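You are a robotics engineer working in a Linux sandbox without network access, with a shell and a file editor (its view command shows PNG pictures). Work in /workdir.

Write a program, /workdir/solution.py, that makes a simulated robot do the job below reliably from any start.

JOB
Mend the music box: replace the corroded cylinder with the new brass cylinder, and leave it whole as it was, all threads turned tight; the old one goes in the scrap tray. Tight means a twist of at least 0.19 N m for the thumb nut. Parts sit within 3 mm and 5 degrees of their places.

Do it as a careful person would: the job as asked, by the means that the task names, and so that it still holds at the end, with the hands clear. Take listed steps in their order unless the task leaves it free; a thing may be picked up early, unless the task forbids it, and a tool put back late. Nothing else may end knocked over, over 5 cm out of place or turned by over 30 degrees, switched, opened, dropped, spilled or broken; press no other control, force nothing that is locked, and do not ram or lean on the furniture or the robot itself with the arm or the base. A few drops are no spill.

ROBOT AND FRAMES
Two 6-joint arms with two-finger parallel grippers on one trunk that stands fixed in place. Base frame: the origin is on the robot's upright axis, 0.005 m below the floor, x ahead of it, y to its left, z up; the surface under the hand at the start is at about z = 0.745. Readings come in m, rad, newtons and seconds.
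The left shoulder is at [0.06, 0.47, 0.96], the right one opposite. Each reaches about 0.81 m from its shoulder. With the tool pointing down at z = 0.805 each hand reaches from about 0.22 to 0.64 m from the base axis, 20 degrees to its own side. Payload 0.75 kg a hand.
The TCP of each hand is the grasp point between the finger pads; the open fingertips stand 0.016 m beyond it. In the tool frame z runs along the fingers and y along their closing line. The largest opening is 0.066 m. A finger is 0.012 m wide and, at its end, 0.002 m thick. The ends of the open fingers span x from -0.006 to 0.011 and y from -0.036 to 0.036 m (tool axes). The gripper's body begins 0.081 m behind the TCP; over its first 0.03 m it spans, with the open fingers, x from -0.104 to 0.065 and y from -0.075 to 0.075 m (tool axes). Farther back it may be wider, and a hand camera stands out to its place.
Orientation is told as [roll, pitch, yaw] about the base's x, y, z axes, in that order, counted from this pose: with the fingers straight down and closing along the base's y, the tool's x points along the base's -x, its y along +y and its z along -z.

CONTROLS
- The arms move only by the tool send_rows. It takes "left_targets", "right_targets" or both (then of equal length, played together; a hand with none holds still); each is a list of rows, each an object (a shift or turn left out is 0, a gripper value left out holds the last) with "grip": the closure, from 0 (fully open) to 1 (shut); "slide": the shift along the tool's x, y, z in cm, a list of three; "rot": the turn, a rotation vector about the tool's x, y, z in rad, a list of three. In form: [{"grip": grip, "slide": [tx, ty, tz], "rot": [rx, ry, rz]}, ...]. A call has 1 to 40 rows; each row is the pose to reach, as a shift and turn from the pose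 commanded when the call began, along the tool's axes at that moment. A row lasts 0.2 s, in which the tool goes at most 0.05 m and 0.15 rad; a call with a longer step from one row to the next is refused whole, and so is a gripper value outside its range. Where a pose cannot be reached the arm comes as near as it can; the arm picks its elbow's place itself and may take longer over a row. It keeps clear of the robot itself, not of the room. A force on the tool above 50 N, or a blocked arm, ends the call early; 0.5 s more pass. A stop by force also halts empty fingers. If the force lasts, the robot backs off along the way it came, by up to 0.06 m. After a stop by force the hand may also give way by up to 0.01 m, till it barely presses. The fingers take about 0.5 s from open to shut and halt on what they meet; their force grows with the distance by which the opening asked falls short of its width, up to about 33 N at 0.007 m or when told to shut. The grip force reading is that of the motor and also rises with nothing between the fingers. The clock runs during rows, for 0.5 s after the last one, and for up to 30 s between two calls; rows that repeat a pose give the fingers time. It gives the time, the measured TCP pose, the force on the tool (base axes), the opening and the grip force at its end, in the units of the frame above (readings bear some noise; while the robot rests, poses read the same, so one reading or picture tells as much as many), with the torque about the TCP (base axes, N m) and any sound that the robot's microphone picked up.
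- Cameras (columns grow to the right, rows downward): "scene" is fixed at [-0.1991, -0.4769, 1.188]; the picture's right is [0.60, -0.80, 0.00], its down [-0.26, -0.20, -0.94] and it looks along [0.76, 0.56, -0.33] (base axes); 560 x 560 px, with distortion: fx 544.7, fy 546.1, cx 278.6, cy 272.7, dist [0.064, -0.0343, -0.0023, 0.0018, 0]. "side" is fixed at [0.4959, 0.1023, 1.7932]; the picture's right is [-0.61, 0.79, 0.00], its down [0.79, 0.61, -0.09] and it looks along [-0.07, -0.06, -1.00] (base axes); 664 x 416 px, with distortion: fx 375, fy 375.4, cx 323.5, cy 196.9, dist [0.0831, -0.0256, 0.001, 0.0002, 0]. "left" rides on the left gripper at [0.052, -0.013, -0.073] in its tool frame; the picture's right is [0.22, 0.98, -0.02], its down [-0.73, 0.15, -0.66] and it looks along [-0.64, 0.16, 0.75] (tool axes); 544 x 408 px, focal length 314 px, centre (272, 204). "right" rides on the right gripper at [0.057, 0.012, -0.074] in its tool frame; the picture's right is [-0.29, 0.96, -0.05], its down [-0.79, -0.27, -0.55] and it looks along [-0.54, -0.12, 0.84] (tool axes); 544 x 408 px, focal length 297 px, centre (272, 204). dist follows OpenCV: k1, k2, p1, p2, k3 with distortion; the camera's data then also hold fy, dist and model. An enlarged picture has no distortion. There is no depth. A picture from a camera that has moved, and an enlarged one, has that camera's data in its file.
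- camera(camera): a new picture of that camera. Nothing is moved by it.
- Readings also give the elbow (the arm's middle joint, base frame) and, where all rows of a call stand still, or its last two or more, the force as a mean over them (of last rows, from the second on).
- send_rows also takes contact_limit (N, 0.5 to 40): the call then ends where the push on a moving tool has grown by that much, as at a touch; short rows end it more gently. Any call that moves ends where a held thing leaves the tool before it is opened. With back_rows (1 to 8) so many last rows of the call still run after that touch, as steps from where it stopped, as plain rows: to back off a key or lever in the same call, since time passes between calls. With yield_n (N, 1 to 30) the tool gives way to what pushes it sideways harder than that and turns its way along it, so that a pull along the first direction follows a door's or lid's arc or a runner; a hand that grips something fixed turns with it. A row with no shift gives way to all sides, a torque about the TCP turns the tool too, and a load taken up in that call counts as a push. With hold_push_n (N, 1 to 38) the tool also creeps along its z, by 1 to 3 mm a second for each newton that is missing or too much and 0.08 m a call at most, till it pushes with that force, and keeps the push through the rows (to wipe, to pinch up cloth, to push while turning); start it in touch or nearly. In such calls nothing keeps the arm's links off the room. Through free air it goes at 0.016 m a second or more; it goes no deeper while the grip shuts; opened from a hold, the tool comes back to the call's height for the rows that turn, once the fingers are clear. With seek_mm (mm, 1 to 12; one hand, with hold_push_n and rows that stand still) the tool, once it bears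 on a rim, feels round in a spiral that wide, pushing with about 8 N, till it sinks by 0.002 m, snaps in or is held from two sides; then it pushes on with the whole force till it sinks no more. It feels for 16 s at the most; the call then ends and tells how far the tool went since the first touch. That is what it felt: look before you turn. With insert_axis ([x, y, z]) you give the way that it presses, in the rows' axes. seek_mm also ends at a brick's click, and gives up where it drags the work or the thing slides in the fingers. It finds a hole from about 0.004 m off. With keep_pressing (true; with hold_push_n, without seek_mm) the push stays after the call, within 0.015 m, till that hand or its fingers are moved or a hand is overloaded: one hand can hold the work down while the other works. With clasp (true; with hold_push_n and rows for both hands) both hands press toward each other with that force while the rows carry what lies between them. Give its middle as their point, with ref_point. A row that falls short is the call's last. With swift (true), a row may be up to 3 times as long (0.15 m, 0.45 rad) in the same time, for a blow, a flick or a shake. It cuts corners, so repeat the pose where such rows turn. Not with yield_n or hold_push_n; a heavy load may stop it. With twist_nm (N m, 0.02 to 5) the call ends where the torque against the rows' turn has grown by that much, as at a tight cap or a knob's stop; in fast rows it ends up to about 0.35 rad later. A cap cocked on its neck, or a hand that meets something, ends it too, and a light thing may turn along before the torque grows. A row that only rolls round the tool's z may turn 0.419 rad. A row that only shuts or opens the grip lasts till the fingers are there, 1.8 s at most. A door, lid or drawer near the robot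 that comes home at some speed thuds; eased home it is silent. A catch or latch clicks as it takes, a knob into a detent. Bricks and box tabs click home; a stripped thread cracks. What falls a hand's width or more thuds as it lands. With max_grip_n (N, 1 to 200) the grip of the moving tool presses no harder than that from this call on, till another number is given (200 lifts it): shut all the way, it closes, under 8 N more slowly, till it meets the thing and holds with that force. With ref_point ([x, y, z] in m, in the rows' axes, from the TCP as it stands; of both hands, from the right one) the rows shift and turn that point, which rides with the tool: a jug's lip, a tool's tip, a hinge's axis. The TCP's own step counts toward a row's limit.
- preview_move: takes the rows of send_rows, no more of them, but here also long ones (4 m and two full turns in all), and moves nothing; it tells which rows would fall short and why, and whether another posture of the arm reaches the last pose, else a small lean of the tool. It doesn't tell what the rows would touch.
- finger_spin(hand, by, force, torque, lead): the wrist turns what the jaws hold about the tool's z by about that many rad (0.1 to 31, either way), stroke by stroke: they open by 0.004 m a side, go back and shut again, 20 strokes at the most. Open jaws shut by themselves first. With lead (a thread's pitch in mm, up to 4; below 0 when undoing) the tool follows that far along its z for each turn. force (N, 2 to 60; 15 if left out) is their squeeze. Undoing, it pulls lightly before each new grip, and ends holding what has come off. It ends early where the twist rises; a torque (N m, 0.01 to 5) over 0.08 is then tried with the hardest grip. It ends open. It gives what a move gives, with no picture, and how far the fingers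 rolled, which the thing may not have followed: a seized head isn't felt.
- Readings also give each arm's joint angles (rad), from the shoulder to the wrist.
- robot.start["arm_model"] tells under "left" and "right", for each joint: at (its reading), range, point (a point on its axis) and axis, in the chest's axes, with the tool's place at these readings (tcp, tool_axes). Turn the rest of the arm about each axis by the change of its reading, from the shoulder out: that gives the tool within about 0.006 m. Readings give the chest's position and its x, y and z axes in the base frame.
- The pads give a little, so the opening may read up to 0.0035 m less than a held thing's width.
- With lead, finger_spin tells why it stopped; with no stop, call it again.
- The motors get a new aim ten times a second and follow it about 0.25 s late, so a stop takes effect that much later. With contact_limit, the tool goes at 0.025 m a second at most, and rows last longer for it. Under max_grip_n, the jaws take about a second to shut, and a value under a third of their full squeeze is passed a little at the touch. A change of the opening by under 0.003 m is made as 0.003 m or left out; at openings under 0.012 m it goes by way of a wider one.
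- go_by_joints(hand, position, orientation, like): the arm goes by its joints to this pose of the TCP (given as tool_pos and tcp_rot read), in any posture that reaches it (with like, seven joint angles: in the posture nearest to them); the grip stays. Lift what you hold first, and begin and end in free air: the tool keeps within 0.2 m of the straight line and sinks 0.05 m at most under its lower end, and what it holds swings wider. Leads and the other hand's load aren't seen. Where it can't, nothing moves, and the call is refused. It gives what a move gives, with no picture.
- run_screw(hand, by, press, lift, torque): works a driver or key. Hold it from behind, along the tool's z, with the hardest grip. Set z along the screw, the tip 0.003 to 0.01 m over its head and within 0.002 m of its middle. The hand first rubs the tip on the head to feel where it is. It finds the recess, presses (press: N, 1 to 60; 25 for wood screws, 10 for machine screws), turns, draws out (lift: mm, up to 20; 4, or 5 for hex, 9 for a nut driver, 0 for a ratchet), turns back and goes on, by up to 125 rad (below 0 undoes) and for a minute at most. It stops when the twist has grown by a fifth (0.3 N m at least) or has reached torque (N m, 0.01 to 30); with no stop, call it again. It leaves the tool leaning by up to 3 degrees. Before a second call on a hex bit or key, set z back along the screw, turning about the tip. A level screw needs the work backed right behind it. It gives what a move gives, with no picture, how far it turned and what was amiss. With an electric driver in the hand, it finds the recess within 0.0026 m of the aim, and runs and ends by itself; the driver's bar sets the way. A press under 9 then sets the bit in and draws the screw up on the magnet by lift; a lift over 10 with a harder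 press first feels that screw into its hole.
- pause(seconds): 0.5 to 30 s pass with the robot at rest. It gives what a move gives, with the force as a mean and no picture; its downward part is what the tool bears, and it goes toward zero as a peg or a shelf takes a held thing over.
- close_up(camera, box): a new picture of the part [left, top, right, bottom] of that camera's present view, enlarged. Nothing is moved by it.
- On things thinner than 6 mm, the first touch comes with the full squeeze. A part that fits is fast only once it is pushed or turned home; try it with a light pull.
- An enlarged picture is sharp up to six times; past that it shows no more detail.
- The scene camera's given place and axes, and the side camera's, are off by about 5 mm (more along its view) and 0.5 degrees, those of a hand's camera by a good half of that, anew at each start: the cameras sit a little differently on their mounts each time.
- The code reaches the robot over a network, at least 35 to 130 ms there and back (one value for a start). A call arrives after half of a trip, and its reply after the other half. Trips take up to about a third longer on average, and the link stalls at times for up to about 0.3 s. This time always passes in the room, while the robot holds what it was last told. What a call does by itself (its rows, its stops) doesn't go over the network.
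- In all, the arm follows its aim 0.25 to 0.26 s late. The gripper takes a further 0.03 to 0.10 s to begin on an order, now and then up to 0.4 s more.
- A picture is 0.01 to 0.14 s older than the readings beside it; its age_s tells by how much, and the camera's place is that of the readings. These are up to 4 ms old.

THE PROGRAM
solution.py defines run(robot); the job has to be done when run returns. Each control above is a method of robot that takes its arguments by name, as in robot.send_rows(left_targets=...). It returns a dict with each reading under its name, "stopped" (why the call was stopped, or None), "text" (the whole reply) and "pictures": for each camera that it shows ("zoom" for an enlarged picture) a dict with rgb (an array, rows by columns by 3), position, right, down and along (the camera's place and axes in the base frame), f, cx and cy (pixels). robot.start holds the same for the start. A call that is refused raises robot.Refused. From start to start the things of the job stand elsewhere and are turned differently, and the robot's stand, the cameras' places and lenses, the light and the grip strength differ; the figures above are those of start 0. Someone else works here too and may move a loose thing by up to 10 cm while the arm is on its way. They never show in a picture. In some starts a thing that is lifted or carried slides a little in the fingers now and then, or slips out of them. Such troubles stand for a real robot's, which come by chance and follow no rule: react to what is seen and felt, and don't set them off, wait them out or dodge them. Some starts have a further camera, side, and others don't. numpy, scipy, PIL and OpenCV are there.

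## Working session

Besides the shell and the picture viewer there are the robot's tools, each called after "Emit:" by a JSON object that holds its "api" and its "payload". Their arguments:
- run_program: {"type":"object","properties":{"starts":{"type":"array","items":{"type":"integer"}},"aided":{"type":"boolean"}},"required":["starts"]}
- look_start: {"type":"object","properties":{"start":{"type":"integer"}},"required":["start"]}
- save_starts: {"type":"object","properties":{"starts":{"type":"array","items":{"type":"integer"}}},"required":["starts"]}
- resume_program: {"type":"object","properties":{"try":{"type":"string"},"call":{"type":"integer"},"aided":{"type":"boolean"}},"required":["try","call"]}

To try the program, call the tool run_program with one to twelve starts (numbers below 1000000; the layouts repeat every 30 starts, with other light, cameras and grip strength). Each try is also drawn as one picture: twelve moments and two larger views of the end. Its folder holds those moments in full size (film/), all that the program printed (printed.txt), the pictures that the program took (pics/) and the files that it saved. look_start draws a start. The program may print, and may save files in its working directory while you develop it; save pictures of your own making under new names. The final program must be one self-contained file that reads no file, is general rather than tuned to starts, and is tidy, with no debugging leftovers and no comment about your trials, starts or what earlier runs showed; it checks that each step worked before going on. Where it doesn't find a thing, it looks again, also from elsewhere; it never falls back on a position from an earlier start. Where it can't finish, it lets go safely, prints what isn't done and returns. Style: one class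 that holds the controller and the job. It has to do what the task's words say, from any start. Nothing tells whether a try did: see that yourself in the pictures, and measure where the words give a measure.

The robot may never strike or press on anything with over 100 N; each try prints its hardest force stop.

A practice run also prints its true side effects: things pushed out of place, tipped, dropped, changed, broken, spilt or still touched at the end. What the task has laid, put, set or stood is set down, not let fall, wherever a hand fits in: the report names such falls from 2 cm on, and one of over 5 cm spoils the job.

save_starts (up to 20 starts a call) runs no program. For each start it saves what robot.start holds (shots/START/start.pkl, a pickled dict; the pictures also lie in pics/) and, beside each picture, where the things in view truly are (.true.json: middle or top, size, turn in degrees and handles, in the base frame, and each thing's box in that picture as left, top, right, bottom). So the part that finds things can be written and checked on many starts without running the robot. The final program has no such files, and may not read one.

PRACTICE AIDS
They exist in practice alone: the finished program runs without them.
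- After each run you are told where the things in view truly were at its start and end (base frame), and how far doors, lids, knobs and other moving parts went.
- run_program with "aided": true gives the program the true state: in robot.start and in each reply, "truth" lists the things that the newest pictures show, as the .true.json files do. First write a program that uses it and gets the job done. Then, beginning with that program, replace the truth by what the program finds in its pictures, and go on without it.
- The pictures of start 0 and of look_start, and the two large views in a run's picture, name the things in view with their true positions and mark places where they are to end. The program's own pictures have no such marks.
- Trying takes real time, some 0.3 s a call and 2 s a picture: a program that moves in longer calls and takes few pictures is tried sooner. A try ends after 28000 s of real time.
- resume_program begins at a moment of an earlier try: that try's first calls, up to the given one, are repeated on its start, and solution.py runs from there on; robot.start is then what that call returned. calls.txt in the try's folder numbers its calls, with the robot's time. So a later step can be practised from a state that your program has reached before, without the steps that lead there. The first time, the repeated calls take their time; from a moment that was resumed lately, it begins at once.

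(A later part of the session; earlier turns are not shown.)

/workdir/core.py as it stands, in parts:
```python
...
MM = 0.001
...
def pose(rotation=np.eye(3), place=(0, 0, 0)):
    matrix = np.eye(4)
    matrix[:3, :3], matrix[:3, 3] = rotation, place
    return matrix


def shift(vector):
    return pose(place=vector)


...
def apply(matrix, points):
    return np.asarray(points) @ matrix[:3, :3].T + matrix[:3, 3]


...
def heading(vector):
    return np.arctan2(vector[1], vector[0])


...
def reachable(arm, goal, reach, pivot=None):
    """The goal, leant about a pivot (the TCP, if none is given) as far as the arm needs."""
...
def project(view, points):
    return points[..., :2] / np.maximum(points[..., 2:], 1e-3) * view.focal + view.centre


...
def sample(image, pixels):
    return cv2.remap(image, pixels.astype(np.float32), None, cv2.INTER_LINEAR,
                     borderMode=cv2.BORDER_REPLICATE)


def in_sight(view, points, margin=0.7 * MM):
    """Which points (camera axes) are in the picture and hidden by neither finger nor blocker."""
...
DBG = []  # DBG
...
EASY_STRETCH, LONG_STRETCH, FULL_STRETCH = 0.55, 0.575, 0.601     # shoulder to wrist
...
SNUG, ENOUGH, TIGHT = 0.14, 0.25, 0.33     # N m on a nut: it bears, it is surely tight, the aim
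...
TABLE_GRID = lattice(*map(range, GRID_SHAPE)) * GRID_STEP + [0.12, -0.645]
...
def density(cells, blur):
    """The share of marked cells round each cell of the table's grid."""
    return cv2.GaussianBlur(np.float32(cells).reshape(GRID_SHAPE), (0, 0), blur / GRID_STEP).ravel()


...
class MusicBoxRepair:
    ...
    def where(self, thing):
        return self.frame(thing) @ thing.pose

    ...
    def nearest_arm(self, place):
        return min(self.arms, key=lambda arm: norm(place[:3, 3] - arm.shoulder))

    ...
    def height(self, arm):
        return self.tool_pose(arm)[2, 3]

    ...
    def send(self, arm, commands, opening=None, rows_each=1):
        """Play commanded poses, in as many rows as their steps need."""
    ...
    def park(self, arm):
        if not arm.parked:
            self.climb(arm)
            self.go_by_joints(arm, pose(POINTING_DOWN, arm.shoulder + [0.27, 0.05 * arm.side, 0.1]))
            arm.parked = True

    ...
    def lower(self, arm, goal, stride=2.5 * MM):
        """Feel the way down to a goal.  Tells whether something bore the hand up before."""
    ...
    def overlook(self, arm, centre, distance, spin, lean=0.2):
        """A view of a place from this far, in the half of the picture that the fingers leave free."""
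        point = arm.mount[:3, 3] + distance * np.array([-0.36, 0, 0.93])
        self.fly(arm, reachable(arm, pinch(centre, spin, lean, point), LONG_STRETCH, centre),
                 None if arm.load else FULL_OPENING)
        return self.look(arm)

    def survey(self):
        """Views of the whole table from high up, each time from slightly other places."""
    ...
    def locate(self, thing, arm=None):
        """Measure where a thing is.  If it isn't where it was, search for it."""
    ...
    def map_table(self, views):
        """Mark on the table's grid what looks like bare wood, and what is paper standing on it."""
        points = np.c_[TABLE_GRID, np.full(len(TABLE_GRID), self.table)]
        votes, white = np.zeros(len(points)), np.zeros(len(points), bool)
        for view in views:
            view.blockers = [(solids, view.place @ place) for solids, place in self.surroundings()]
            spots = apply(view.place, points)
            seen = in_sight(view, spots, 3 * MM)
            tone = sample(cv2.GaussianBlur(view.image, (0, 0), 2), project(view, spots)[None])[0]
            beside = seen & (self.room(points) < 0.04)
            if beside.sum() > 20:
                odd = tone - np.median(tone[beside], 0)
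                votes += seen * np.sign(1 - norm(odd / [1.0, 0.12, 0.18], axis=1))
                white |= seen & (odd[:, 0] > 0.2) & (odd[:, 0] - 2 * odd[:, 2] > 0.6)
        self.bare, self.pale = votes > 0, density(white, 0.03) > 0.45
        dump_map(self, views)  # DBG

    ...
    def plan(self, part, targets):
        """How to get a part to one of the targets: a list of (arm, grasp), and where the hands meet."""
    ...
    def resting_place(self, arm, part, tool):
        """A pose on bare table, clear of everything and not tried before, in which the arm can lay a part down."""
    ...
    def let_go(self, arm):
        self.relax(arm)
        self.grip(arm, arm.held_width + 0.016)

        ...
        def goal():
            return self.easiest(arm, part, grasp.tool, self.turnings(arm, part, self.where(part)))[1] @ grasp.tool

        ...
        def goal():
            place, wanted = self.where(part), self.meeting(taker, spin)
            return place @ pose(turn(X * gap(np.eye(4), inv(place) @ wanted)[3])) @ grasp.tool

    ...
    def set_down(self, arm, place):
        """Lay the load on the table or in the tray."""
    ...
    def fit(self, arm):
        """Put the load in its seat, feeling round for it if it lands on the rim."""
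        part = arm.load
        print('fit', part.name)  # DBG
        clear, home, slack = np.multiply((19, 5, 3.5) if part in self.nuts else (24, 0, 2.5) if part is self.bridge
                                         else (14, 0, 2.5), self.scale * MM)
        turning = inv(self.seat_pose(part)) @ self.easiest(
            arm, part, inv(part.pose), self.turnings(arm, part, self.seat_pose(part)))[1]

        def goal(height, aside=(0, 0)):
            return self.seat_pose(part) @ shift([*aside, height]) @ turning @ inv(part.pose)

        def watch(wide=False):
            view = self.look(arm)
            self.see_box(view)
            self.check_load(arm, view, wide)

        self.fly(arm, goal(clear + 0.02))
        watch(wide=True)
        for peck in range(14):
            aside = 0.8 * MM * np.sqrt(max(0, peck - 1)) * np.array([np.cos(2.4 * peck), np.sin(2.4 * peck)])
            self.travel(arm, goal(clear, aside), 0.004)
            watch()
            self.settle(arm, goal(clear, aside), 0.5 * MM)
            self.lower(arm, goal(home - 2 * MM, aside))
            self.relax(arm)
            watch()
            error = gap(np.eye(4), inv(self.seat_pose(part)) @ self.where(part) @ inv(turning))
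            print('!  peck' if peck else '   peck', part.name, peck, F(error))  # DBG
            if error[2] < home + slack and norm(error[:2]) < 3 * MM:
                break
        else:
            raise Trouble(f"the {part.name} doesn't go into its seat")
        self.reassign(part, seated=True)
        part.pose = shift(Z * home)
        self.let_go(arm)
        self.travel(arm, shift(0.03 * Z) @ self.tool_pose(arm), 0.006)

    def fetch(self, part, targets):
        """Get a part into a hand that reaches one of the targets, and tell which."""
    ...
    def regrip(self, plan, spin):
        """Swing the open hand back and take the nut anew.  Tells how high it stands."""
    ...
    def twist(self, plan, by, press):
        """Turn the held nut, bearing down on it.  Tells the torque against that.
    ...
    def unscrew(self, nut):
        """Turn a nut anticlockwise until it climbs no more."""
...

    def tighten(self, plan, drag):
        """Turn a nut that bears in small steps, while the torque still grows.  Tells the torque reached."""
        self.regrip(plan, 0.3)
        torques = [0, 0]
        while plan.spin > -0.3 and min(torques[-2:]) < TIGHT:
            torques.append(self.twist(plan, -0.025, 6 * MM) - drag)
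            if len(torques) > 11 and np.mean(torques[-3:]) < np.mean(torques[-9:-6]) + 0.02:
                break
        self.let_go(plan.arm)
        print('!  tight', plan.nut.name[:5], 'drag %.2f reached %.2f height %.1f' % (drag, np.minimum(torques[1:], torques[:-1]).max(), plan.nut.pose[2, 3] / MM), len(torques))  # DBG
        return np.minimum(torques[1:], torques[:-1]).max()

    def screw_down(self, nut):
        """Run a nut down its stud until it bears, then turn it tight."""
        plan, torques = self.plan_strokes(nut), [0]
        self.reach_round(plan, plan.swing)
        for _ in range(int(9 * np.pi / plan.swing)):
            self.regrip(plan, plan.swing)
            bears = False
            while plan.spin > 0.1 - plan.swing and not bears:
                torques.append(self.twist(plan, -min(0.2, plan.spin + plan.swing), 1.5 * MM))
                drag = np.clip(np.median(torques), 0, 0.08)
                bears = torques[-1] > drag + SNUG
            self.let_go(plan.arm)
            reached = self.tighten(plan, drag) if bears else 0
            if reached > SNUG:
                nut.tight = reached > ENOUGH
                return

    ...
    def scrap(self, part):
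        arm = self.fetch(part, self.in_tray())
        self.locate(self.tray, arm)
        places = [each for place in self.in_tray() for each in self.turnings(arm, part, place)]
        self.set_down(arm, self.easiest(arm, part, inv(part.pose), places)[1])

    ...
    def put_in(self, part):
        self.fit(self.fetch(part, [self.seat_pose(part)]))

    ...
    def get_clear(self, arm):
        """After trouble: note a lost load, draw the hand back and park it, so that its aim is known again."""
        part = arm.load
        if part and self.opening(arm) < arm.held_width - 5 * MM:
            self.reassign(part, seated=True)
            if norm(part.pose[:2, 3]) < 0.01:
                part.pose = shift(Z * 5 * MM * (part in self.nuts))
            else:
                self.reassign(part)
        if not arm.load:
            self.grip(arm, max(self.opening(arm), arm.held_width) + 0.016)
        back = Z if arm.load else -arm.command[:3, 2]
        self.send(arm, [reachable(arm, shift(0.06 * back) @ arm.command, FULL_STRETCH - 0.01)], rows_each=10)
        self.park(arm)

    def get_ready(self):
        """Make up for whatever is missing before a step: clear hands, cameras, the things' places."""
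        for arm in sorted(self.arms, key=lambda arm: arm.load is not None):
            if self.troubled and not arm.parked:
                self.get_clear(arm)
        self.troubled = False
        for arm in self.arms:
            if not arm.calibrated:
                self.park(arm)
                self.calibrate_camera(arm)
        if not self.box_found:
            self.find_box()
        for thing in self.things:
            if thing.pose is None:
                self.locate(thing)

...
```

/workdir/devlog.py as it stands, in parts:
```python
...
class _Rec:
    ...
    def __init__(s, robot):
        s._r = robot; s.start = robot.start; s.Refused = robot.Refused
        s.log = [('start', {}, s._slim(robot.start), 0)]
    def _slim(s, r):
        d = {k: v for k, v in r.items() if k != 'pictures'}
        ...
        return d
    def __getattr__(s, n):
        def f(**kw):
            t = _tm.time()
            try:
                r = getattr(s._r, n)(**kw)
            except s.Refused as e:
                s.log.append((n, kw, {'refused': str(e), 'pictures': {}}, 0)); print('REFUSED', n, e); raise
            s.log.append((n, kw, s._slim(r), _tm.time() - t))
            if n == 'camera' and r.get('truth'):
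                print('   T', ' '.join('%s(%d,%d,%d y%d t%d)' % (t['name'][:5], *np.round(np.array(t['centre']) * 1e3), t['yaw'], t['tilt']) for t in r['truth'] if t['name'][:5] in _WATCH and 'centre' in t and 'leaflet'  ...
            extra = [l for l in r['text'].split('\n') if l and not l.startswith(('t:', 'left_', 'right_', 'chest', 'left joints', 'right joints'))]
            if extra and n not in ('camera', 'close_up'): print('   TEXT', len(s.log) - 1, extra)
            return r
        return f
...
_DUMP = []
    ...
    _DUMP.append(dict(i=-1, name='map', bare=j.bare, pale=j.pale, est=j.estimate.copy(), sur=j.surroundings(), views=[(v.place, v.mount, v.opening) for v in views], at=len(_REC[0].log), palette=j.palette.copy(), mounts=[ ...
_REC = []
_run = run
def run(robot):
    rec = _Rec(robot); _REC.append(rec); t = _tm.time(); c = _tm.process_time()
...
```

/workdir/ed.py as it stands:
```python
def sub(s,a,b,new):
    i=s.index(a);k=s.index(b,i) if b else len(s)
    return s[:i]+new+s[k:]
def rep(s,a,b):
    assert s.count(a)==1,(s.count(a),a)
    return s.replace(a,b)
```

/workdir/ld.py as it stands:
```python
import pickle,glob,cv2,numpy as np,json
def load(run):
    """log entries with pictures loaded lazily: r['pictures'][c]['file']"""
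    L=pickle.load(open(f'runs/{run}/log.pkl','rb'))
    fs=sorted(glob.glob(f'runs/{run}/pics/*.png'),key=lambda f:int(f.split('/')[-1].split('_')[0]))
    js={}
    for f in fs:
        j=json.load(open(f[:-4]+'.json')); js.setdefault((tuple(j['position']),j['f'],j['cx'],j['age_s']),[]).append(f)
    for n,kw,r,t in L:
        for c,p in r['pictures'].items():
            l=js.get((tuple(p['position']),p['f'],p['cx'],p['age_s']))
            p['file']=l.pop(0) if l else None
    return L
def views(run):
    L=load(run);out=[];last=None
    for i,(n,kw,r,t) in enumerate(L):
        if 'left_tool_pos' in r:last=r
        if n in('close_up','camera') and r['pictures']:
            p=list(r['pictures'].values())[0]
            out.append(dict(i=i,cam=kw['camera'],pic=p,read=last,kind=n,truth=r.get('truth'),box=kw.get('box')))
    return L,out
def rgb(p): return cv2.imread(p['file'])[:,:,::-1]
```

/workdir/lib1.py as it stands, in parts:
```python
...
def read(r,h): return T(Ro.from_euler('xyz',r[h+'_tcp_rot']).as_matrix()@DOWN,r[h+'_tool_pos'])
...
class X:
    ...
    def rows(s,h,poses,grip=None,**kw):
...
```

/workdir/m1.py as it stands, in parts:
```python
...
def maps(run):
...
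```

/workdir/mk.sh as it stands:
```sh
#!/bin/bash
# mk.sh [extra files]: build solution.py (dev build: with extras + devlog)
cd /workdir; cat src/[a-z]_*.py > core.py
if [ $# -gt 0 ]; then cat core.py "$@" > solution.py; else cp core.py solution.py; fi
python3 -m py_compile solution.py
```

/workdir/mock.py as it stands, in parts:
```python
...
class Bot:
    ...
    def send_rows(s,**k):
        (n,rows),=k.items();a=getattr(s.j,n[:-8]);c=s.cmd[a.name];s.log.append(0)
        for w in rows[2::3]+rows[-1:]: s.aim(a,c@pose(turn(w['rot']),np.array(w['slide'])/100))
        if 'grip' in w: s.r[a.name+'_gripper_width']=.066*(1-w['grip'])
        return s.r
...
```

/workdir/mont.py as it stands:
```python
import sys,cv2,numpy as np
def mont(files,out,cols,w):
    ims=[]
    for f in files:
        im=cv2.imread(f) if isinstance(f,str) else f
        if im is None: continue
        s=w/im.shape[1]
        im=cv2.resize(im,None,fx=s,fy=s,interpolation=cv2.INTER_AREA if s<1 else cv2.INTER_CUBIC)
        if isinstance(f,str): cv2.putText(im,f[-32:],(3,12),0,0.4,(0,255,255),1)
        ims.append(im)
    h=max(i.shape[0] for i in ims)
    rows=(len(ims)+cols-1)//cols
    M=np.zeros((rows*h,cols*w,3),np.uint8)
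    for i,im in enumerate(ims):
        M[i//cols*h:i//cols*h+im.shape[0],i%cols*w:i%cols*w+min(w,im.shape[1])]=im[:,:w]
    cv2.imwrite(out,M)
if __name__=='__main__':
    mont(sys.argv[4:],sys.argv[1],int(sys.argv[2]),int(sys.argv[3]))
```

View /workdir/v/a.png

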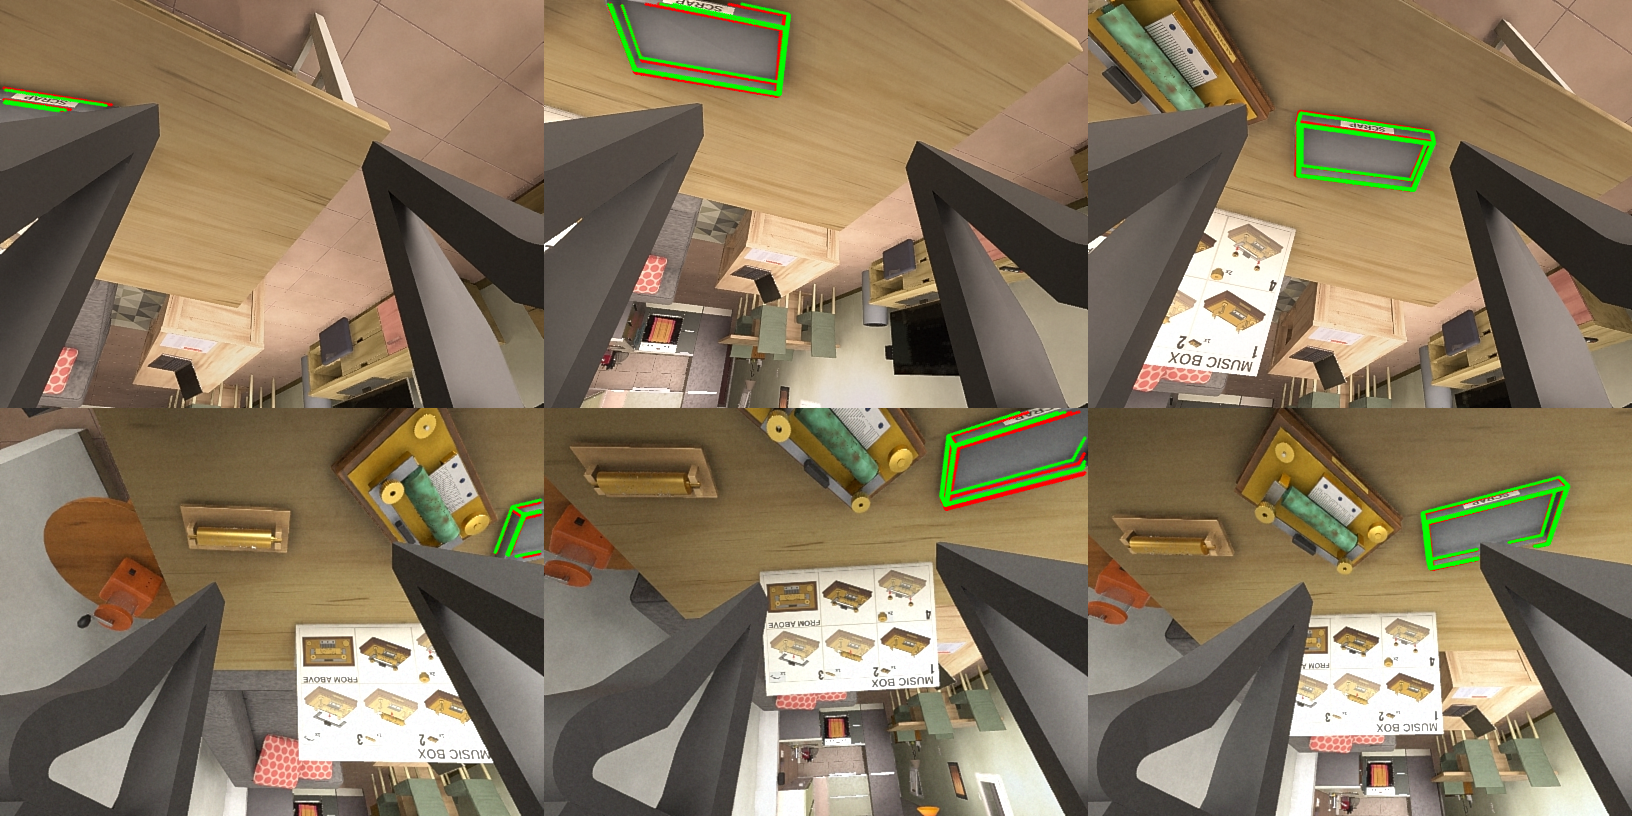

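```bash
cd /workdir && export OMP_NUM_THREADS=1 OPENBLAS_NUM_THREADS=1 && cat > g5.py <<'EOF'
from m1 import *
import os
for run in sorted(r for r in os.listdir('runs') if r[:3] in('015','016')):
    M=maps(run);d,vs=M[0];sur=M[-1][0]['sur'] if run[:3]=='015' else M[[len(m[0]['sur'])>=4 for m in M].index(True)][0]['sur']
    P=np.c_[TABLE_GRID,np.full(len(TABLE_GRID),d['est'][26])]
    tr=(abs(apply(inv(sur[3][1]),P))[:,:2]<[0.09,0.04]).all(1)
    line=''
    for v in vs:
        v.blockers=[(s,v.place@p) for s,p in d['sur']];S=apply(v.place,P);seen=in_sight(v,S,3*MM)
        tone=sample(cv2.GaussianBlur(v.image,(0,0),2),project(v,S)[None])[0]
        far=seen&(P[:,0]>0.55)&(abs(P[:,1])<0.4)&(tone[:,2]<0.3)&(tone[:,0]>4.9)
        f=lambda m,q:'%.1f'%np.percentile(tone[m,0],q) if m.sum()>60 else ' - '
        line+=' | '+f(far,70)+' '+f(tr&seen,70)+' '+f(seen&(P[:,0]<0.6),90)
    print(run[-2:],line)
EOF
python3 g5.py
```

```text
35  |  -   -  5.0 | 5.4 4.9 5.1 | 5.3 4.8 5.0 | 5.2  -  5.0 | 5.3 4.8 5.0 | 5.2  -  4.9
37  | 5.3 4.5 4.6 | 5.2 4.4 4.7 | 5.2 4.5 4.7 |  -   -  5.0 |  -   -  5.0 | 5.4  -  5.0
40  |  -   -  5.0 |  -  4.7 4.9 | 5.4 4.7 4.8 | 5.2 4.6 4.8 | 5.0 4.7 4.9 | 5.3 4.6 4.8
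41  | 5.5 4.8 4.9 | 5.4  -  4.9 | 5.5 4.8 5.0 | 5.4  -  4.7 | 5.4  -  4.8 | 5.4  -  4.9
44  |  -   -  5.0 | 5.3 4.8 5.1 | 5.5 4.9 5.1 |  -   -  4.9 | 5.2 4.7 4.8 | 5.3  -  4.9
45  | 5.2 4.8 4.9 | 5.4  -  4.9 | 5.3 4.7 4.8 |  -   -  5.0 | 5.5  -  5.0 | 5.4 4.9 5.0
46  | 5.5 4.7 4.9 | 5.5 4.6 4.8 | 5.5 4.7 4.8 |  -   -  4.6 | 5.5  -  4.7 | 5.3 4.6 4.7
47  | 5.3 4.6 4.8 | 5.4 4.7 4.9 | 5.4 4.6 4.8 |  -   -  4.8 | 5.5  -  4.9 | 5.4 4.7 4.7
48  | 5.5 4.8 5.0 | 5.4  -  5.0 | 5.4  -  4.9 | 5.0  -  5.1 | 5.2  -  4.9 | 5.0  -  5.1
49  | 5.3 4.5 4.8 | 5.4  -  5.0 | 5.3  -  4.9 |  -   -  4.9 |  -   -  4.9 |  -   -  4.9
60  |  -  4.5 4.7 | 5.2 4.6 4.8 | 5.2  -  4.6 |  -   -  4.8 |  -   -  4.9 | 5.4 4.6 4.9
61  | 5.2 4.7 5.1 | 5.1  -  5.0 | 5.3 4.6 5.0 | 5.4  -  4.9 | 5.3  -  4.8 | 5.4 4.6 4.9
62  | 5.3 4.6 5.1 | 5.2 4.4 4.9 | 5.2 4.5 5.0 | 5.1  -  5.0 | 5.1  -  5.0 | 5.1 4.6 4.9
63  | 5.3 4.6 4.8 | 5.3 4.6 4.8 | 5.3 4.5 4.7 |  -   -  4.8 | 5.4  -  4.9 | 5.3 4.7 4.8
64  |  -   -  4.9 |  -  4.8 4.9 | 5.3 4.7 4.9 | 4.9  -  4.9 | 5.1  -  4.9 | 5.3 4.7 4.7
65  |  -   -  5.0 |  -  4.9 5.0 | 5.3 4.8 4.9 | 5.4  -  4.9 | 5.3 4.7 4.8 | 5.4 4.8 4.8
66  | 5.4 5.0 5.3 | 5.2 4.9 5.2 | 5.3 4.8 5.1 |  -   -  4.7 |  -   -  4.6 | 5.1  -  4.7
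67  | 5.4 4.7 4.9 | 5.3 4.6 4.9 | 5.3 4.9 5.1 |  -   -  4.7 | 5.3  -  4.8 | 5.3 4.8 4.8
68  | 5.6 4.7 4.8 | 5.5  -  4.7 | 5.5 4.4 4.6 |  -   -  4.9 | 5.3  -  4.6 | 5.4  -  4.8
69  | 5.5 4.9 5.1 | 5.5  -  5.1 | 5.5 4.8 5.1 |  -   -  4.9 | 5.5  -  5.1 | 5.5 4.9 5.0
70  | 5.1  -  4.9 | 5.3 4.9 5.1 | 5.1 4.7 4.9 | 5.2  -  4.8 | 5.1 4.6 4.7 | 5.2 4.5 4.8
71  |  -  4.8 5.1 | 5.5 4.8 5.1 | 5.6 4.8 5.1 |  -   -  5.0 | 5.4  -  5.0 | 5.5 4.7 4.9
```

```bash
cd /workdir && export OMP_NUM_THREADS=1 OPENBLAS_NUM_THREADS=1 PYTHONPATH=/workdir && cp -r src src_016 && cat > /tmp/p.py <<'EOF'
from ed import *
s=open('src/c_ctrl.py').read()
s=rep(s,"white |= seen & (odd[:, 0] > 0.2) & (odd[:, 0] - 2 * odd[:, 2] > 0.6)","white |= seen & (tone[:, 0] > 4.95) & (odd[:, 0] > 0.3) & (odd[:, 0] - 2 * odd[:, 2] > 0.6)")
s=rep(s,'''        """After trouble: note a lost load, draw the hand back and park it, so that its aim is known again."""
''','''        """After trouble: note a lost load, draw the hand back and park it anew, so that its aim is known again."""
''')
s=rep(s,'''        back = Z if arm.load else -arm.command[:3, 2]
        self.send(arm, [reachable(arm, shift(0.06 * back) @ arm.command, FULL_STRETCH - 0.01)], rows_each=10)
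        self.park(arm)
''','''        if self.height(arm) < self.table + 0.25:
            back = Z if arm.load else -arm.command[:3, 2]
            self.send(arm, [reachable(arm, shift(0.06 * back) @ arm.command, FULL_STRETCH - 0.01)], rows_each=10)
        arm.parked = False
        self.park(arm)
''')
s=s.replace("if self.troubled and not arm.parked:","if self.troubled:")
s=sub(s,'    def tighten(self, plan, drag):','    def screw_down','''    def tighten(self, plan, drag):
        """Turn a nut that bears in small steps, from further grips if the pads slip.  Tells the torque reached."""
        reached = 0
        for start in (0.3, 0.15, 0):
            self.regrip(plan, start)
            before = 0
            while plan.spin > start - 0.29 and reached < TIGHT:
                torque = self.twist(plan, -0.05, 5 * MM) - drag
                reached, before = max(reached, (before + torque) / 2), torque
            self.let_go(plan.arm)
            print('!  tight', plan.nut.name[:5], 'drag %.2f reached %.2f height %.1f' % (drag, reached, plan.nut.pose[2, 3] / MM))  # DBG
            if not SNUG / 2 < reached < TIGHT:
                break
        return reached

''')
s=rep(s,'''            if error[2] < home + slack and norm(error[:2]) < 3 * MM:''','''            if error[2] < home + slack and norm(error[:2]) < slack:''')
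s=rep(s,'''(24, 0, 2.5) if part is self.bridge
                                         else (14, 0, 2.5), self.scale * MM)''','''(25, 0, 7) if part is self.bridge
                                         else (14, 0, 3), self.scale * MM)''')
s=rep(s,"aside = 0.8 * MM * np.sqrt","aside = slack / 5 * np.sqrt")
s=rep(s,"self.lower(arm, goal(home - 2 * MM, aside))","self.lower(arm, goal(home - 0.6 * slack, aside))")
open('src/c_ctrl.py','w').write(s)
d=open('devlog.py').read()
d=rep(d,'''                r = getattr(s._r, n)(**kw)
''','''                r = s._inject(kw) if n == 'send_rows' and _INJECT[0] else getattr(s._r, n)(**kw)
''')
d=rep(d,'''    def __getattr__(s, n):''','''    def _inject(s, kw):
        key = next(k for k in kw if k.endswith('_targets')); a = key[:-8]; rows = kw[key]
        last = next(e[2] for e in s.log[::-1] if 'left_tool_pos' in e[2])
        w = last[a + '_gripper_width']
        if last[a + '_gripper_force'] < 20 or w < 0.003:
            s._left.pop(a, None)
        elif norm(rows[-1]['slide']) > 1.8:
            if a not in s._left:
                s._left[a] = 2.5 + s._rng.exponential(_INJECT[1]) % 36 if s._rng.random() < _INJECT[0] and s._count < _INJECT[2] else 1e9
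            p = np.zeros(3)
            for k, row in enumerate(rows):
                s._left[a] -= norm(row['slide'] - p); p = np.array(row['slide'])
                if s._left[a] < 0:
                    s._count += 1
                    s._r.send_rows(**{key: rows[:k + 1]})
                    s._r.send_rows(**{key: [{'grip': max(0, 1 - (w + 0.008) / 0.066)}]})
                    r = s._r.send_rows(**{key: [{'grip': 1.0}]})
                    r['stopped'] = 'INJECTED slip'
                    return r
        return s._r.send_rows(**kw)
    def __getattr__(s, n):''')
d=rep(d,"s.Refused = robot.Refused\n","s.Refused = robot.Refused\n        s._left = {}; s._count = 0; s._rng = np.random.default_rng(int(robot.start['pictures']['left']['rgb'].sum()))\n")
d=rep(d,"_REC = []\n","_REC = []\n_INJECT = globals().get('_INJECT', [0, 15, 99])\n")
open('devlog.py','w').write(d)
EOF
python3 /tmp/p.py && cat > e12.py <<'EOF'

_INJECT=[1,15,99]
def run(robot):
    j=MusicBoxRepair(robot)
    j.get_ready();j.map_table(j.survey())
    for part in (*j.nuts,j.bridge,j.old,j.new):
        try:
            j.get_ready();j.locate(part)
            if part in j.nuts: j.unscrew(part)
            if part is j.new: j.put_in(part)
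            elif part is j.old: j.scrap(part)
            else:
                arm=j.fetch(part,[j.where(part)]);j.set_down(arm,j.resting_place(arm,part,inv(part.pose)))
        except Trouble as t:
            if 'INJ' not in str(t): print('Trouble',t)
            j.troubled=True
        try:
            j.get_ready()
            c=j.where(part)[:3,3].copy();c0=c.copy();c[2]=j.table+0.03;arm=j.nearest_arm(shift(c))
            views=[];idx=[]
            for spin in(-0.7,0.7):
                views.append(j.overlook(arm,c,0.26,heading(c-arm.shoulder)+spin));idx.append(len(robot.log)-1)
            n=len(robot.log);views+=j.survey();idx+=[i for i in range(n,len(robot.log)) if robot.log[i][0]=='camera']
            _DUMP.append(dict(i=-1,name='drop',part=part.name,at=c0,idx=idx,views=[(v.place,v.mount,v.opening) for v in views],est=j.estimate.copy(),palette=j.palette.copy(),things=[(t.pose,t.seated,t.model) for t in j.things]))
            if part is not j.new: part.seated,part.pose=False,shift([2,0,0])
        except Trouble as t: print('Trouble',t);j.troubled=True
EOF
./mk.sh e12.py devlog.py && cat > m3.py <<'EOF'
import core,os
from m1 import *
core.dump_map=lambda *a:None
for run in sorted(r for r in os.listdir('runs') if r[:3] in('015','016')):
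    M=maps(run);L=load(run);sur=M[[len(m[0]['sur'])>=4 for m in M].index(True)][0]['sur'];line=''
    for d,vs in M[:2]:
        j=MusicBoxRepair(SimpleNamespace(start=L[0][2]));j.estimate=d['est'];j.map_table(vs)
        f=lambda P:density(j.pale,0.04)[norm(TABLE_GRID-P[:2,3],axis=1).argmin()]
        mid=(abs(TABLE_GRID[:,1])<0.45)&(TABLE_GRID[:,0]>0.5)
        line+=' tray %.2f holder %.2f area %d (was %d) |'%(f(sur[3][1]),f(sur[1][1]),(j.pale&mid).sum(),(d['pale']&mid).sum())
    print(run[-2:],line)
EOF
python3 m3.py
```

```text
Traceback (most recent call last):
  File "/workdir/m3.py", line 1, in <module>
    import core,os
  File "/workdir/core.py", line 9, in <module>
    import cv2
ModuleNotFoundError: No module named 'cv2'
```

```bash
cd /workdir && export OMP_NUM_THREADS=1 OPENBLAS_NUM_THREADS=1 && echo "PP=$PYTHONPATH" && ./mk.sh e12.py devlog.py && grep -c "_inject" solution.py && python3 m3.py
```

```text
2
35  tray 0.00 holder 0.00 area 321 (was 73) | tray 0.00 holder 0.00 area 297 (was 75) |
37  tray 0.00 holder 0.00 area 838 (was 580) | tray 0.00 holder 0.00 area 715 (was 523) |
40  tray 0.00 holder 0.00 area 440 (was 47) | tray 0.00 holder 0.00 area 404 (was 35) |
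41  tray 0.00 holder 0.00 area 1109 (was 649) | tray 0.00 holder 0.00 area 1041 (was 689) |
44  tray 0.00 holder 0.00 area 310 (was 139) | tray 0.00 holder 0.00 area 290 (was 140) |
45  tray 0.00 holder 0.00 area 710 (was 476) | tray 0.00 holder 0.00 area 871 (was 459) |
46  tray 0.00 holder 0.00 area 640 (was 586) | tray 0.00 holder 0.00 area 654 (was 587) |
47  tray 0.00 holder 0.00 area 545 (was 392) | tray 0.00 holder 0.00 area 571 (was 407) |
48  tray 0.00 holder 0.00 area 746 (was 234) | tray 0.00 holder 0.00 area 754 (was 225) |
49  tray 0.00 holder 0.00 area 405 (was 174) | tray 0.00 holder 0.00 area 375 (was 134) |
60  tray 0.00 holder 0.00 area 434 (was 556) | tray 0.00 holder 0.00 area 411 (was 486) |
61  tray 0.00 holder 0.00 area 1180 (was 1213) | tray 0.00 holder 0.00 area 1148 (was 1174) |
62  tray 0.00 holder 0.00 area 647 (was 664) | tray 0.00 holder 0.00 area 703 (was 709) |
63  tray 0.00 holder 0.00 area 564 (was 609) | tray 0.00 holder 0.00 area 599 (was 658) |
64  tray 0.00 holder 0.00 area 236 (was 236) | tray 0.00 holder 0.00 area 225 (was 225) |
65  tray 0.00 holder 0.00 area 415 (was 581) | tray 0.00 holder 0.00 area 359 (was 580) |
66  tray 0.00 holder 0.00 area 407 (was 435) | tray 0.00 holder 0.00 area 361 (was 506) |
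67  tray 0.00 holder 0.00 area 736 (was 769) | tray 0.00 holder 0.00 area 664 (was 691) |
68  tray 0.00 holder 0.00 area 748 (was 873) | tray 0.00 holder 0.00 area 757 (was 845) |
69  tray 0.00 holder 0.00 area 955 (was 984) | tray 0.00 holder 0.00 area 909 (was 1156) |
70  tray 0.00 holder 0.00 area 537 (was 537) | tray 0.00 holder 0.00 area 578 (was 598) |
71  tray 0.00 holder 0.00 area 1069 (was 1089) | tray 0.00 holder 0.00 area 1109 (was 1155) |
```

Emit:
{"api": "run_program", "payload": {"starts": [72,73,74,75,76,77,78,79,90,91], "aided": true}}

```text
start 72: the program ran to its end; ended at 1357 s after 715 calls; force stops 0; side effects: none; picture: runs/017_start72/film.png
truly, at the start (base frame, m): music box middle [0.506, 0.147, 0.773], turned -14.0 degrees; brass cylinder middle [0.547, -0.14, 0.763], turned -81.0 degrees; bearing bridge middle [0.51, 0.163, 0.807], turned -14.0 degrees; thumb nut middle [0.448, 0.187, 0.811], turned -177.0 degrees; thumb nut middle [0.577, 0.155, 0.811], turned -14.0 degrees; corroded cylinder middle [0.506, 0.147, 0.794], turned -14.0 degrees; scrap top [0.473, 0.388, 0.736], turned -97.0 degrees; cylinder holder middle [0.547, -0.14, 0.75], turned -81.0 degrees; scrap tray middle [0.473, 0.388, 0.746], turned -97.0 degrees; music box leaflet middle [0.762, 0.367, 0.864], turned -76.0 degrees
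truly, at the end (base frame, m): 

real 1390 s, cpu 114 s, calls 706

start 73: the program ran to its end; ended at 1343 s after 801 calls; force stops 0; side effects: none; picture: runs/017_start73/film.png
truly, at the start (base frame, m): music box middle [0.5, 0.067, 0.778], turned -90.0 degrees; brass cylinder middle [0.346, -0.158, 0.766], turned -94.0 degrees; bearing bridge middle [0.52, 0.067, 0.815], turned -90.0 degrees; thumb nut middle [0.528, 0.141, 0.821], turned 17.0 degrees; thumb nut middle [0.529, -0.007, 0.819], turned 20.0 degrees; corroded cylinder middle [0.5, 0.067, 0.801], turned -90.0 degrees; scrap top [0.347, 0.34, 0.735], turned -106.0 degrees; cylinder holder middle [0.346, -0.158, 0.751], turned -94.0 degrees; scrap tray middle [0.347, 0.34, 0.745], turned -106.0 degrees; music box leaflet middle [0.694, 0.071, 0.863], turned -94.0 degrees
truly, at the end (base frame, m): music box middle [0.498, 0.067, 0.778], turned -90.0 degrees; brass cylinder middle [0.361, -0.154, 0.764], turned -83.0 degrees; bearing bridge middle [0.545, 0.232, 0.761], turned -55.0 degrees; thumb nut middle [0.505, 0.231, 0.741], turned 170.0 degrees; thumb nut middle [0.573, -0.111, 0.741], turned 20.0 degrees; corroded cylinder middle [0.498, 0.066, 0.801], turned -90.0 degrees; scrap top [0.347, 0.34, 0.735], turned -106.0 degrees; scrap tray middle [0.347, 0.34, 0.745], turned -106.0 degrees; cylinder holder middle [0.347, -0.156, 0.751], turned -94.0 degrees
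truly, parts that move: lantern crank turns from 0 (shut) to 360 (open) degrees: -0 at the start, -0 to -0 on the way, -0 at the end; lantern switch turns from 0 (shut) to 24 (open) degrees: -0 at the start, -0 to -0 on the way, -0 at the end

real 1423 s, cpu 112 s, calls 792

start 74: the program ran to its end; ended at 1417 s after 782 calls; force stops 0; side effects: mb worn was dropped, not set down; picture: runs/017_start74/film.png
truly, at the start (base frame, m): music box middle [0.48, -0.104, 0.778], turned -84.0 degrees; brass cylinder middle [0.418, -0.345, 0.766], turned -89.0 degrees; bearing bridge middle [0.499, -0.102, 0.814], turned -84.0 degrees; thumb nut middle [0.5, -0.029, 0.819], turned -113.0 degrees; thumb nut middle [0.515, -0.173, 0.818], turned -84.0 degrees; corroded cylinder middle [0.48, -0.104, 0.8], turned -84.0 degrees; scrap top [0.578, 0.181, 0.736], turned -99.0 degrees; cylinder holder middle [0.418, -0.345, 0.752], turned -89.0 degrees; scrap tray middle [0.578, 0.181, 0.746], turned -99.0 degrees
truly, at the end (base frame, m): 
Trouble stopped in row 6 (right hand): the held thing left the tool; the commanded pose is now the measured one
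real 1566 s, cpu 122 s, calls 775

start 75: the program ran to its end; ended at 1382 s after 691 calls; force stops 0; side effects: mb worn was dropped, not set down; picture: runs/017_start75/film.png
truly, at the start (base frame, m): music box middle [0.351, -0.124, 0.794], turned -91.0 degrees; brass cylinder middle [0.341, -0.396, 0.782], turned -104.0 degrees; bearing bridge middle [0.37, -0.124, 0.831], turned -91.0 degrees; thumb nut middle [0.38, -0.051, 0.837], turned -49.0 degrees; thumb nut middle [0.377, -0.199, 0.837], turned 137.0 degrees; corroded cylinder middle [0.351, -0.124, 0.817], turned -91.0 degrees; scrap top [0.375, 0.172, 0.751], turned -86.0 degrees; scrap tray middle [0.375, 0.172, 0.76], turned -86.0 degrees; cylinder holder middle [0.341, -0.396, 0.767], turned -104.0 degrees; music box leaflet middle [0.696, 0.061, 0.88], turned -72.0 degrees
truly, at the end (base frame, m): music box middle [0.349, -0.125, 0.794], turned -91.0 degrees; brass cylinder middle [0.275, -0.293, 0.763], turned -152.0 degrees; bearing bridge middle [0.52, -0.124, 0.751], turned -96.0 degrees; thumb nut middle [0.54, 0.187, 0.76], turned -99.0 degrees; thumb nut middle [0.558, -0.211, 0.758], turned -88.0 degrees; corroded cylinder middle [0.27, 0.052, 0.763], turned -177.0 degrees; scrap top [0.375, 0.174, 0.751], turned -87.0 degrees; scrap tray middle [0.375, 0.174, 0.76], turned -87.0 degrees

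real 1488 s, cpu 113 s, calls 682

start 76: the program ran to its end; ended at 1389 s after 726 calls; force stops 0; side effects: none; picture: runs/017_start76/film.png
truly, at the start (base frame, m): music box middle [0.435, -0.007, 0.779], turned -79.0 degrees; brass cylinder middle [0.461, -0.266, 0.768], turned -76.0 degrees; bearing bridge middle [0.454, -0.003, 0.817], turned -79.0 degrees; thumb nut middle [0.449, 0.072, 0.821], turned -79.0 degrees; thumb nut middle [0.476, -0.074, 0.821], turned -79.0 degrees; corroded cylinder middle [0.435, -0.007, 0.802], turned -79.0 degrees; scrap top [0.453, 0.266, 0.736], turned -87.0 degrees; cylinder holder middle [0.462, -0.266, 0.752], turned -76.0 degrees; scrap tray middle [0.453, 0.266, 0.745], turned -87.0 degrees
truly, at the end (base frame, m): music box middle [0.433, -0.009, 0.779], turned -80.0 degrees; brass cylinder middle [0.466, -0.267, 0.768], turned -76.0 degrees; bearing bridge middle [0.452, -0.004, 0.817], turned -80.0 degrees; thumb nut middle [0.349, 0.138, 0.746], turned -165.0 degrees; thumb nut middle [0.515, -0.231, 0.743], turned 15.0 degrees; corroded cylinder middle [0.433, -0.008, 0.802], turned -80.0 degrees; scrap top [0.454, 0.268, 0.736], turned -87.0 degrees; scrap tray middle [0.454, 0.268, 0.745], turned -87.0 degrees
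truly, parts that move: lantern crank turns from 0 (shut) to 360 (open) degrees: -0 at the start, -0 to -0 on the way, -0 at the end; lantern switch turns from 0 (shut) to 24 (open) degrees: -0 at the start, -0 to -0 on the way, -0 at the end
Trouble the music box isn't where it was
real 1458 s, cpu 149 s, calls 719

start 77: the program ran to its end; ended at 1368 s after 741 calls; force stops 0; side effects: mb worn is still touched; mb worn was dropped, not set down; picture: runs/017_start77/film.png
truly, at the start (base frame, m): music box middle [0.465, -0.079, 0.789], turned -78.0 degrees; brass cylinder middle [0.458, -0.349, 0.778], turned -77.0 degrees; bearing bridge middle [0.484, -0.075, 0.828], turned -78.0 degrees; thumb nut middle [0.477, 0.001, 0.832], turned -78.0 degrees; thumb nut middle [0.508, -0.148, 0.832], turned 0.0 degrees; corroded cylinder middle [0.465, -0.079, 0.813], turned -78.0 degrees; scrap top [0.462, 0.218, 0.745], turned -109.0 degrees; cylinder holder middle [0.458, -0.349, 0.762], turned -77.0 degrees; scrap tray middle [0.462, 0.218, 0.755], turned -109.0 degrees; lantern crank middle [0.597, -0.675, 0.765], turned to -0.0 degrees (shut 0.0, open 360.0)
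truly, at the end (base frame, m): music box middle [0.462, -0.079, 0.789], turned -77.0 degrees; brass cylinder middle [0.457, -0.349, 0.778], turned -76.0 degrees; bearing bridge middle [0.611, -0.032, 0.745], turned -35.0 degrees; thumb nut middle [0.499, -0.039, 0.798], turned -147.0 degrees; thumb nut middle [0.589, -0.34, 0.756], turned 139.0 degrees; corroded cylinder middle [0.106, -0.006, 0.156], turned 74.0 degrees; scrap top [0.462, 0.218, 0.745], turned -109.0 degrees; scrap tray middle [0.462, 0.218, 0.755], turned -109.0 degrees
truly, parts that move: lantern crank turns from 0 (shut) to 360 (open) degrees: -0 at the start, -0 to -0 on the way, -0 at the end; lantern switch turns from 0 (shut) to 24 (open) degrees: -0 at the start, -0 to -0 on the way, -0 at the end

real 1538 s, cpu 122 s, calls 732

start 78: the program ran to its end; ended at 1413 s after 726 calls; force stops 0; side effects: mb worn is still touched; mb worn was dropped, not set down; picture: runs/017_start78/film.png
truly, at the start (base frame, m): music box middle [0.419, 0.152, 0.793], turned -75.0 degrees; brass cylinder middle [0.4, -0.132, 0.782], turned -86.0 degrees; bearing bridge middle [0.436, 0.157, 0.828], turned -75.0 degrees; thumb nut middle [0.426, 0.227, 0.832], turned -75.0 degrees; thumb nut middle [0.463, 0.092, 0.832], turned -75.0 degrees; corroded cylinder middle [0.419, 0.152, 0.815], turned -75.0 degrees; scrap top [0.333, 0.407, 0.752], turned -100.0 degrees; cylinder holder middle [0.4, -0.132, 0.768], turned -86.0 degrees; scrap tray middle [0.333, 0.407, 0.762], turned -100.0 degrees; music box leaflet middle [0.699, 0.255, 0.881], turned -86.0 degrees
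truly, at the end (base frame, m): music box middle [0.416, 0.151, 0.793], turned -76.0 degrees; brass cylinder middle [0.399, -0.135, 0.782], turned -86.0 degrees; bearing bridge middle [0.433, 0.156, 0.828], turned -77.0 degrees; thumb nut middle [0.443, 0.323, 0.758], turned 28.0 degrees; thumb nut middle [0.573, 0.106, 0.758], turned -56.0 degrees; corroded cylinder middle [0.224, 0.093, 0.763], turned -45.0 degrees; scrap top [0.333, 0.407, 0.752], turned -100.0 degrees; scrap tray middle [0.333, 0.407, 0.762], turned -100.0 degrees; cylinder holder middle [0.399, -0.132, 0.768], turned -86.0 degrees
truly, parts that move: lantern crank turns from 0 (shut) to 360 (open) degrees: -0 at the start, -0 to -0 on the way, -0 at the end; lantern switch turns from 0 (shut) to 24 (open) degrees: -0 at the start, -0 to -0 on the way, -0 at the end
Trouble the fingers missed the bridge
real 1487 s, cpu 115 s, calls 719

start 79: the program ran to its end; ended at 1246 s after 645 calls; force stops 0; side effects: mb worn was dropped, not set down; picture: runs/017_start79/film.png
truly, at the start (base frame, m): music box middle [0.398, 0.133, 0.793], turned -61.0 degrees; brass cylinder middle [0.474, -0.137, 0.782], turned -62.0 degrees; bearing bridge middle [0.415, 0.142, 0.83], turned -61.0 degrees; thumb nut middle [0.387, 0.21, 0.835], turned 47.0 degrees; thumb nut middle [0.458, 0.082, 0.836], turned 122.0 degrees; corroded cylinder middle [0.399, 0.133, 0.816], turned -61.0 degrees; scrap top [0.291, 0.391, 0.75], turned -89.0 degrees; cylinder holder middle [0.474, -0.137, 0.767], turned -62.0 degrees; scrap tray middle [0.291, 0.391, 0.76], turned -89.0 degrees; music box leaflet middle [0.678, 0.433, 0.879], turned -72.0 degrees
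truly, at the end (base frame, m): music box middle [0.398, 0.135, 0.793], turned -60.0 degrees; brass cylinder middle [0.472, -0.138, 0.782], turned -62.0 degrees; bearing bridge middle [0.415, 0.145, 0.83], turned -60.0 degrees; thumb nut middle [0.484, 0.286, 0.757], turned 73.0 degrees; thumb nut middle [0.459, 0.085, 0.841], turned -150.0 degrees; corroded cylinder middle [0.296, 0.319, 0.779], turned -35.0 degrees; scrap top [0.285, 0.39, 0.75], turned -92.0 degrees; scrap tray middle [0.285, 0.39, 0.76], turned -92.0 degrees; cylinder holder middle [0.471, -0.138, 0.767], turned -62.0 degrees; music box leaflet middle [0.678, 0.433, 0.879], turned -72.0 degrees
truly, parts that move: lantern crank turns from 0 (shut) to 360 (open) degrees: -0 at the start, -0 to -0 on the way, -0 at the end

real 1356 s, cpu 111 s, calls 636

start 90: the program ran to its end; ended at 1323 s after 751 calls; force stops 0; side effects: mb new on the floor; mb worn was dropped, not set down; mb nut0 was dropped, not set down; mb nut1 was dropped, not set down; picture: runs/017_start90/film.png
truly, at the start (base frame, m): music box middle [0.441, -0.006, 0.789], turned -76.0 degrees; brass cylinder middle [0.449, -0.261, 0.778], turned -99.0 degrees; bearing bridge middle [0.458, -0.002, 0.824], turned -76.0 degrees; thumb nut middle [0.45, 0.068, 0.828], turned 178.0 degrees; thumb nut middle [0.483, -0.067, 0.828], turned -76.0 degrees; corroded cylinder middle [0.441, -0.006, 0.81], turned -76.0 degrees; scrap top [0.529, 0.292, 0.749], turned -132.0 degrees; cylinder holder middle [0.449, -0.261, 0.764], turned -99.0 degrees; scrap tray middle [0.529, 0.292, 0.759], turned -132.0 degrees
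truly, at the end (base frame, m): music box middle [0.437, -0.009, 0.789], turned -77.0 degrees; brass cylinder middle [0.013, -0.418, 0.02], turned 161.0 degrees; bearing bridge middle [0.314, 0.333, 0.755], turned -39.0 degrees; thumb nut middle [0.363, 0.135, 0.758], turned -42.0 degrees; thumb nut middle [0.509, -0.172, 0.758], turned 155.0 degrees; corroded cylinder middle [0.318, 0.301, 0.762], turned -149.0 degrees; scrap top [0.536, 0.3, 0.749], turned -132.0 degrees; scrap tray middle [0.536, 0.3, 0.759], turned -132.0 degrees; cylinder holder middle [0.448, -0.261, 0.764], turned -99.0 degrees
truly, parts that move: lantern crank turns from 0 (shut) to 360 (open) degrees: -0 at the start, -0 to -0 on the way, -0 at the end

real 1370 s, cpu 118 s, calls 742

start 91: the program ran to its end; ended at 1291 s after 665 calls; force stops 0; side effects: mb nut1 on the floor; picture: runs/017_start91/film.png
truly, at the start (base frame, m): music box middle [0.39, -0.132, 0.777], turned -105.0 degrees; brass cylinder middle [0.33, -0.38, 0.766], turned -94.0 degrees; bearing bridge middle [0.408, -0.137, 0.815], turned -105.0 degrees; thumb nut middle [0.436, -0.068, 0.819], turned 46.0 degrees; thumb nut middle [0.397, -0.211, 0.819], turned -23.0 degrees; corroded cylinder middle [0.39, -0.132, 0.8], turned -105.0 degrees; scrap top [0.402, 0.121, 0.734], turned -107.0 degrees; cylinder holder middle [0.33, -0.38, 0.751], turned -94.0 degrees; scrap tray middle [0.402, 0.121, 0.744], turned -107.0 degrees; music box leaflet middle [0.674, -0.068, 0.863], turned -87.0 degrees
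truly, at the end (base frame, m): music box middle [0.385, -0.133, 0.777], turned -106.0 degrees; brass cylinder middle [0.329, -0.382, 0.766], turned -94.0 degrees; bearing bridge middle [0.481, -0.188, 0.76], turned -109.0 degrees; thumb nut middle [0.509, -0.216, 0.741], turned -177.0 degrees; thumb nut middle [0.335, -0.596, 0.001], turned -148.0 degrees; corroded cylinder middle [0.391, -0.136, 0.804], turned -101.0 degrees; scrap top [0.402, 0.121, 0.734], turned -107.0 degrees; scrap tray middle [0.402, 0.121, 0.744], turned -107.0 degrees
Trouble stopped in row 11 (right hand): the held thing left the tool; the commanded pose is now the measured one
real 1396 s, cpu 117 s, calls 658
```

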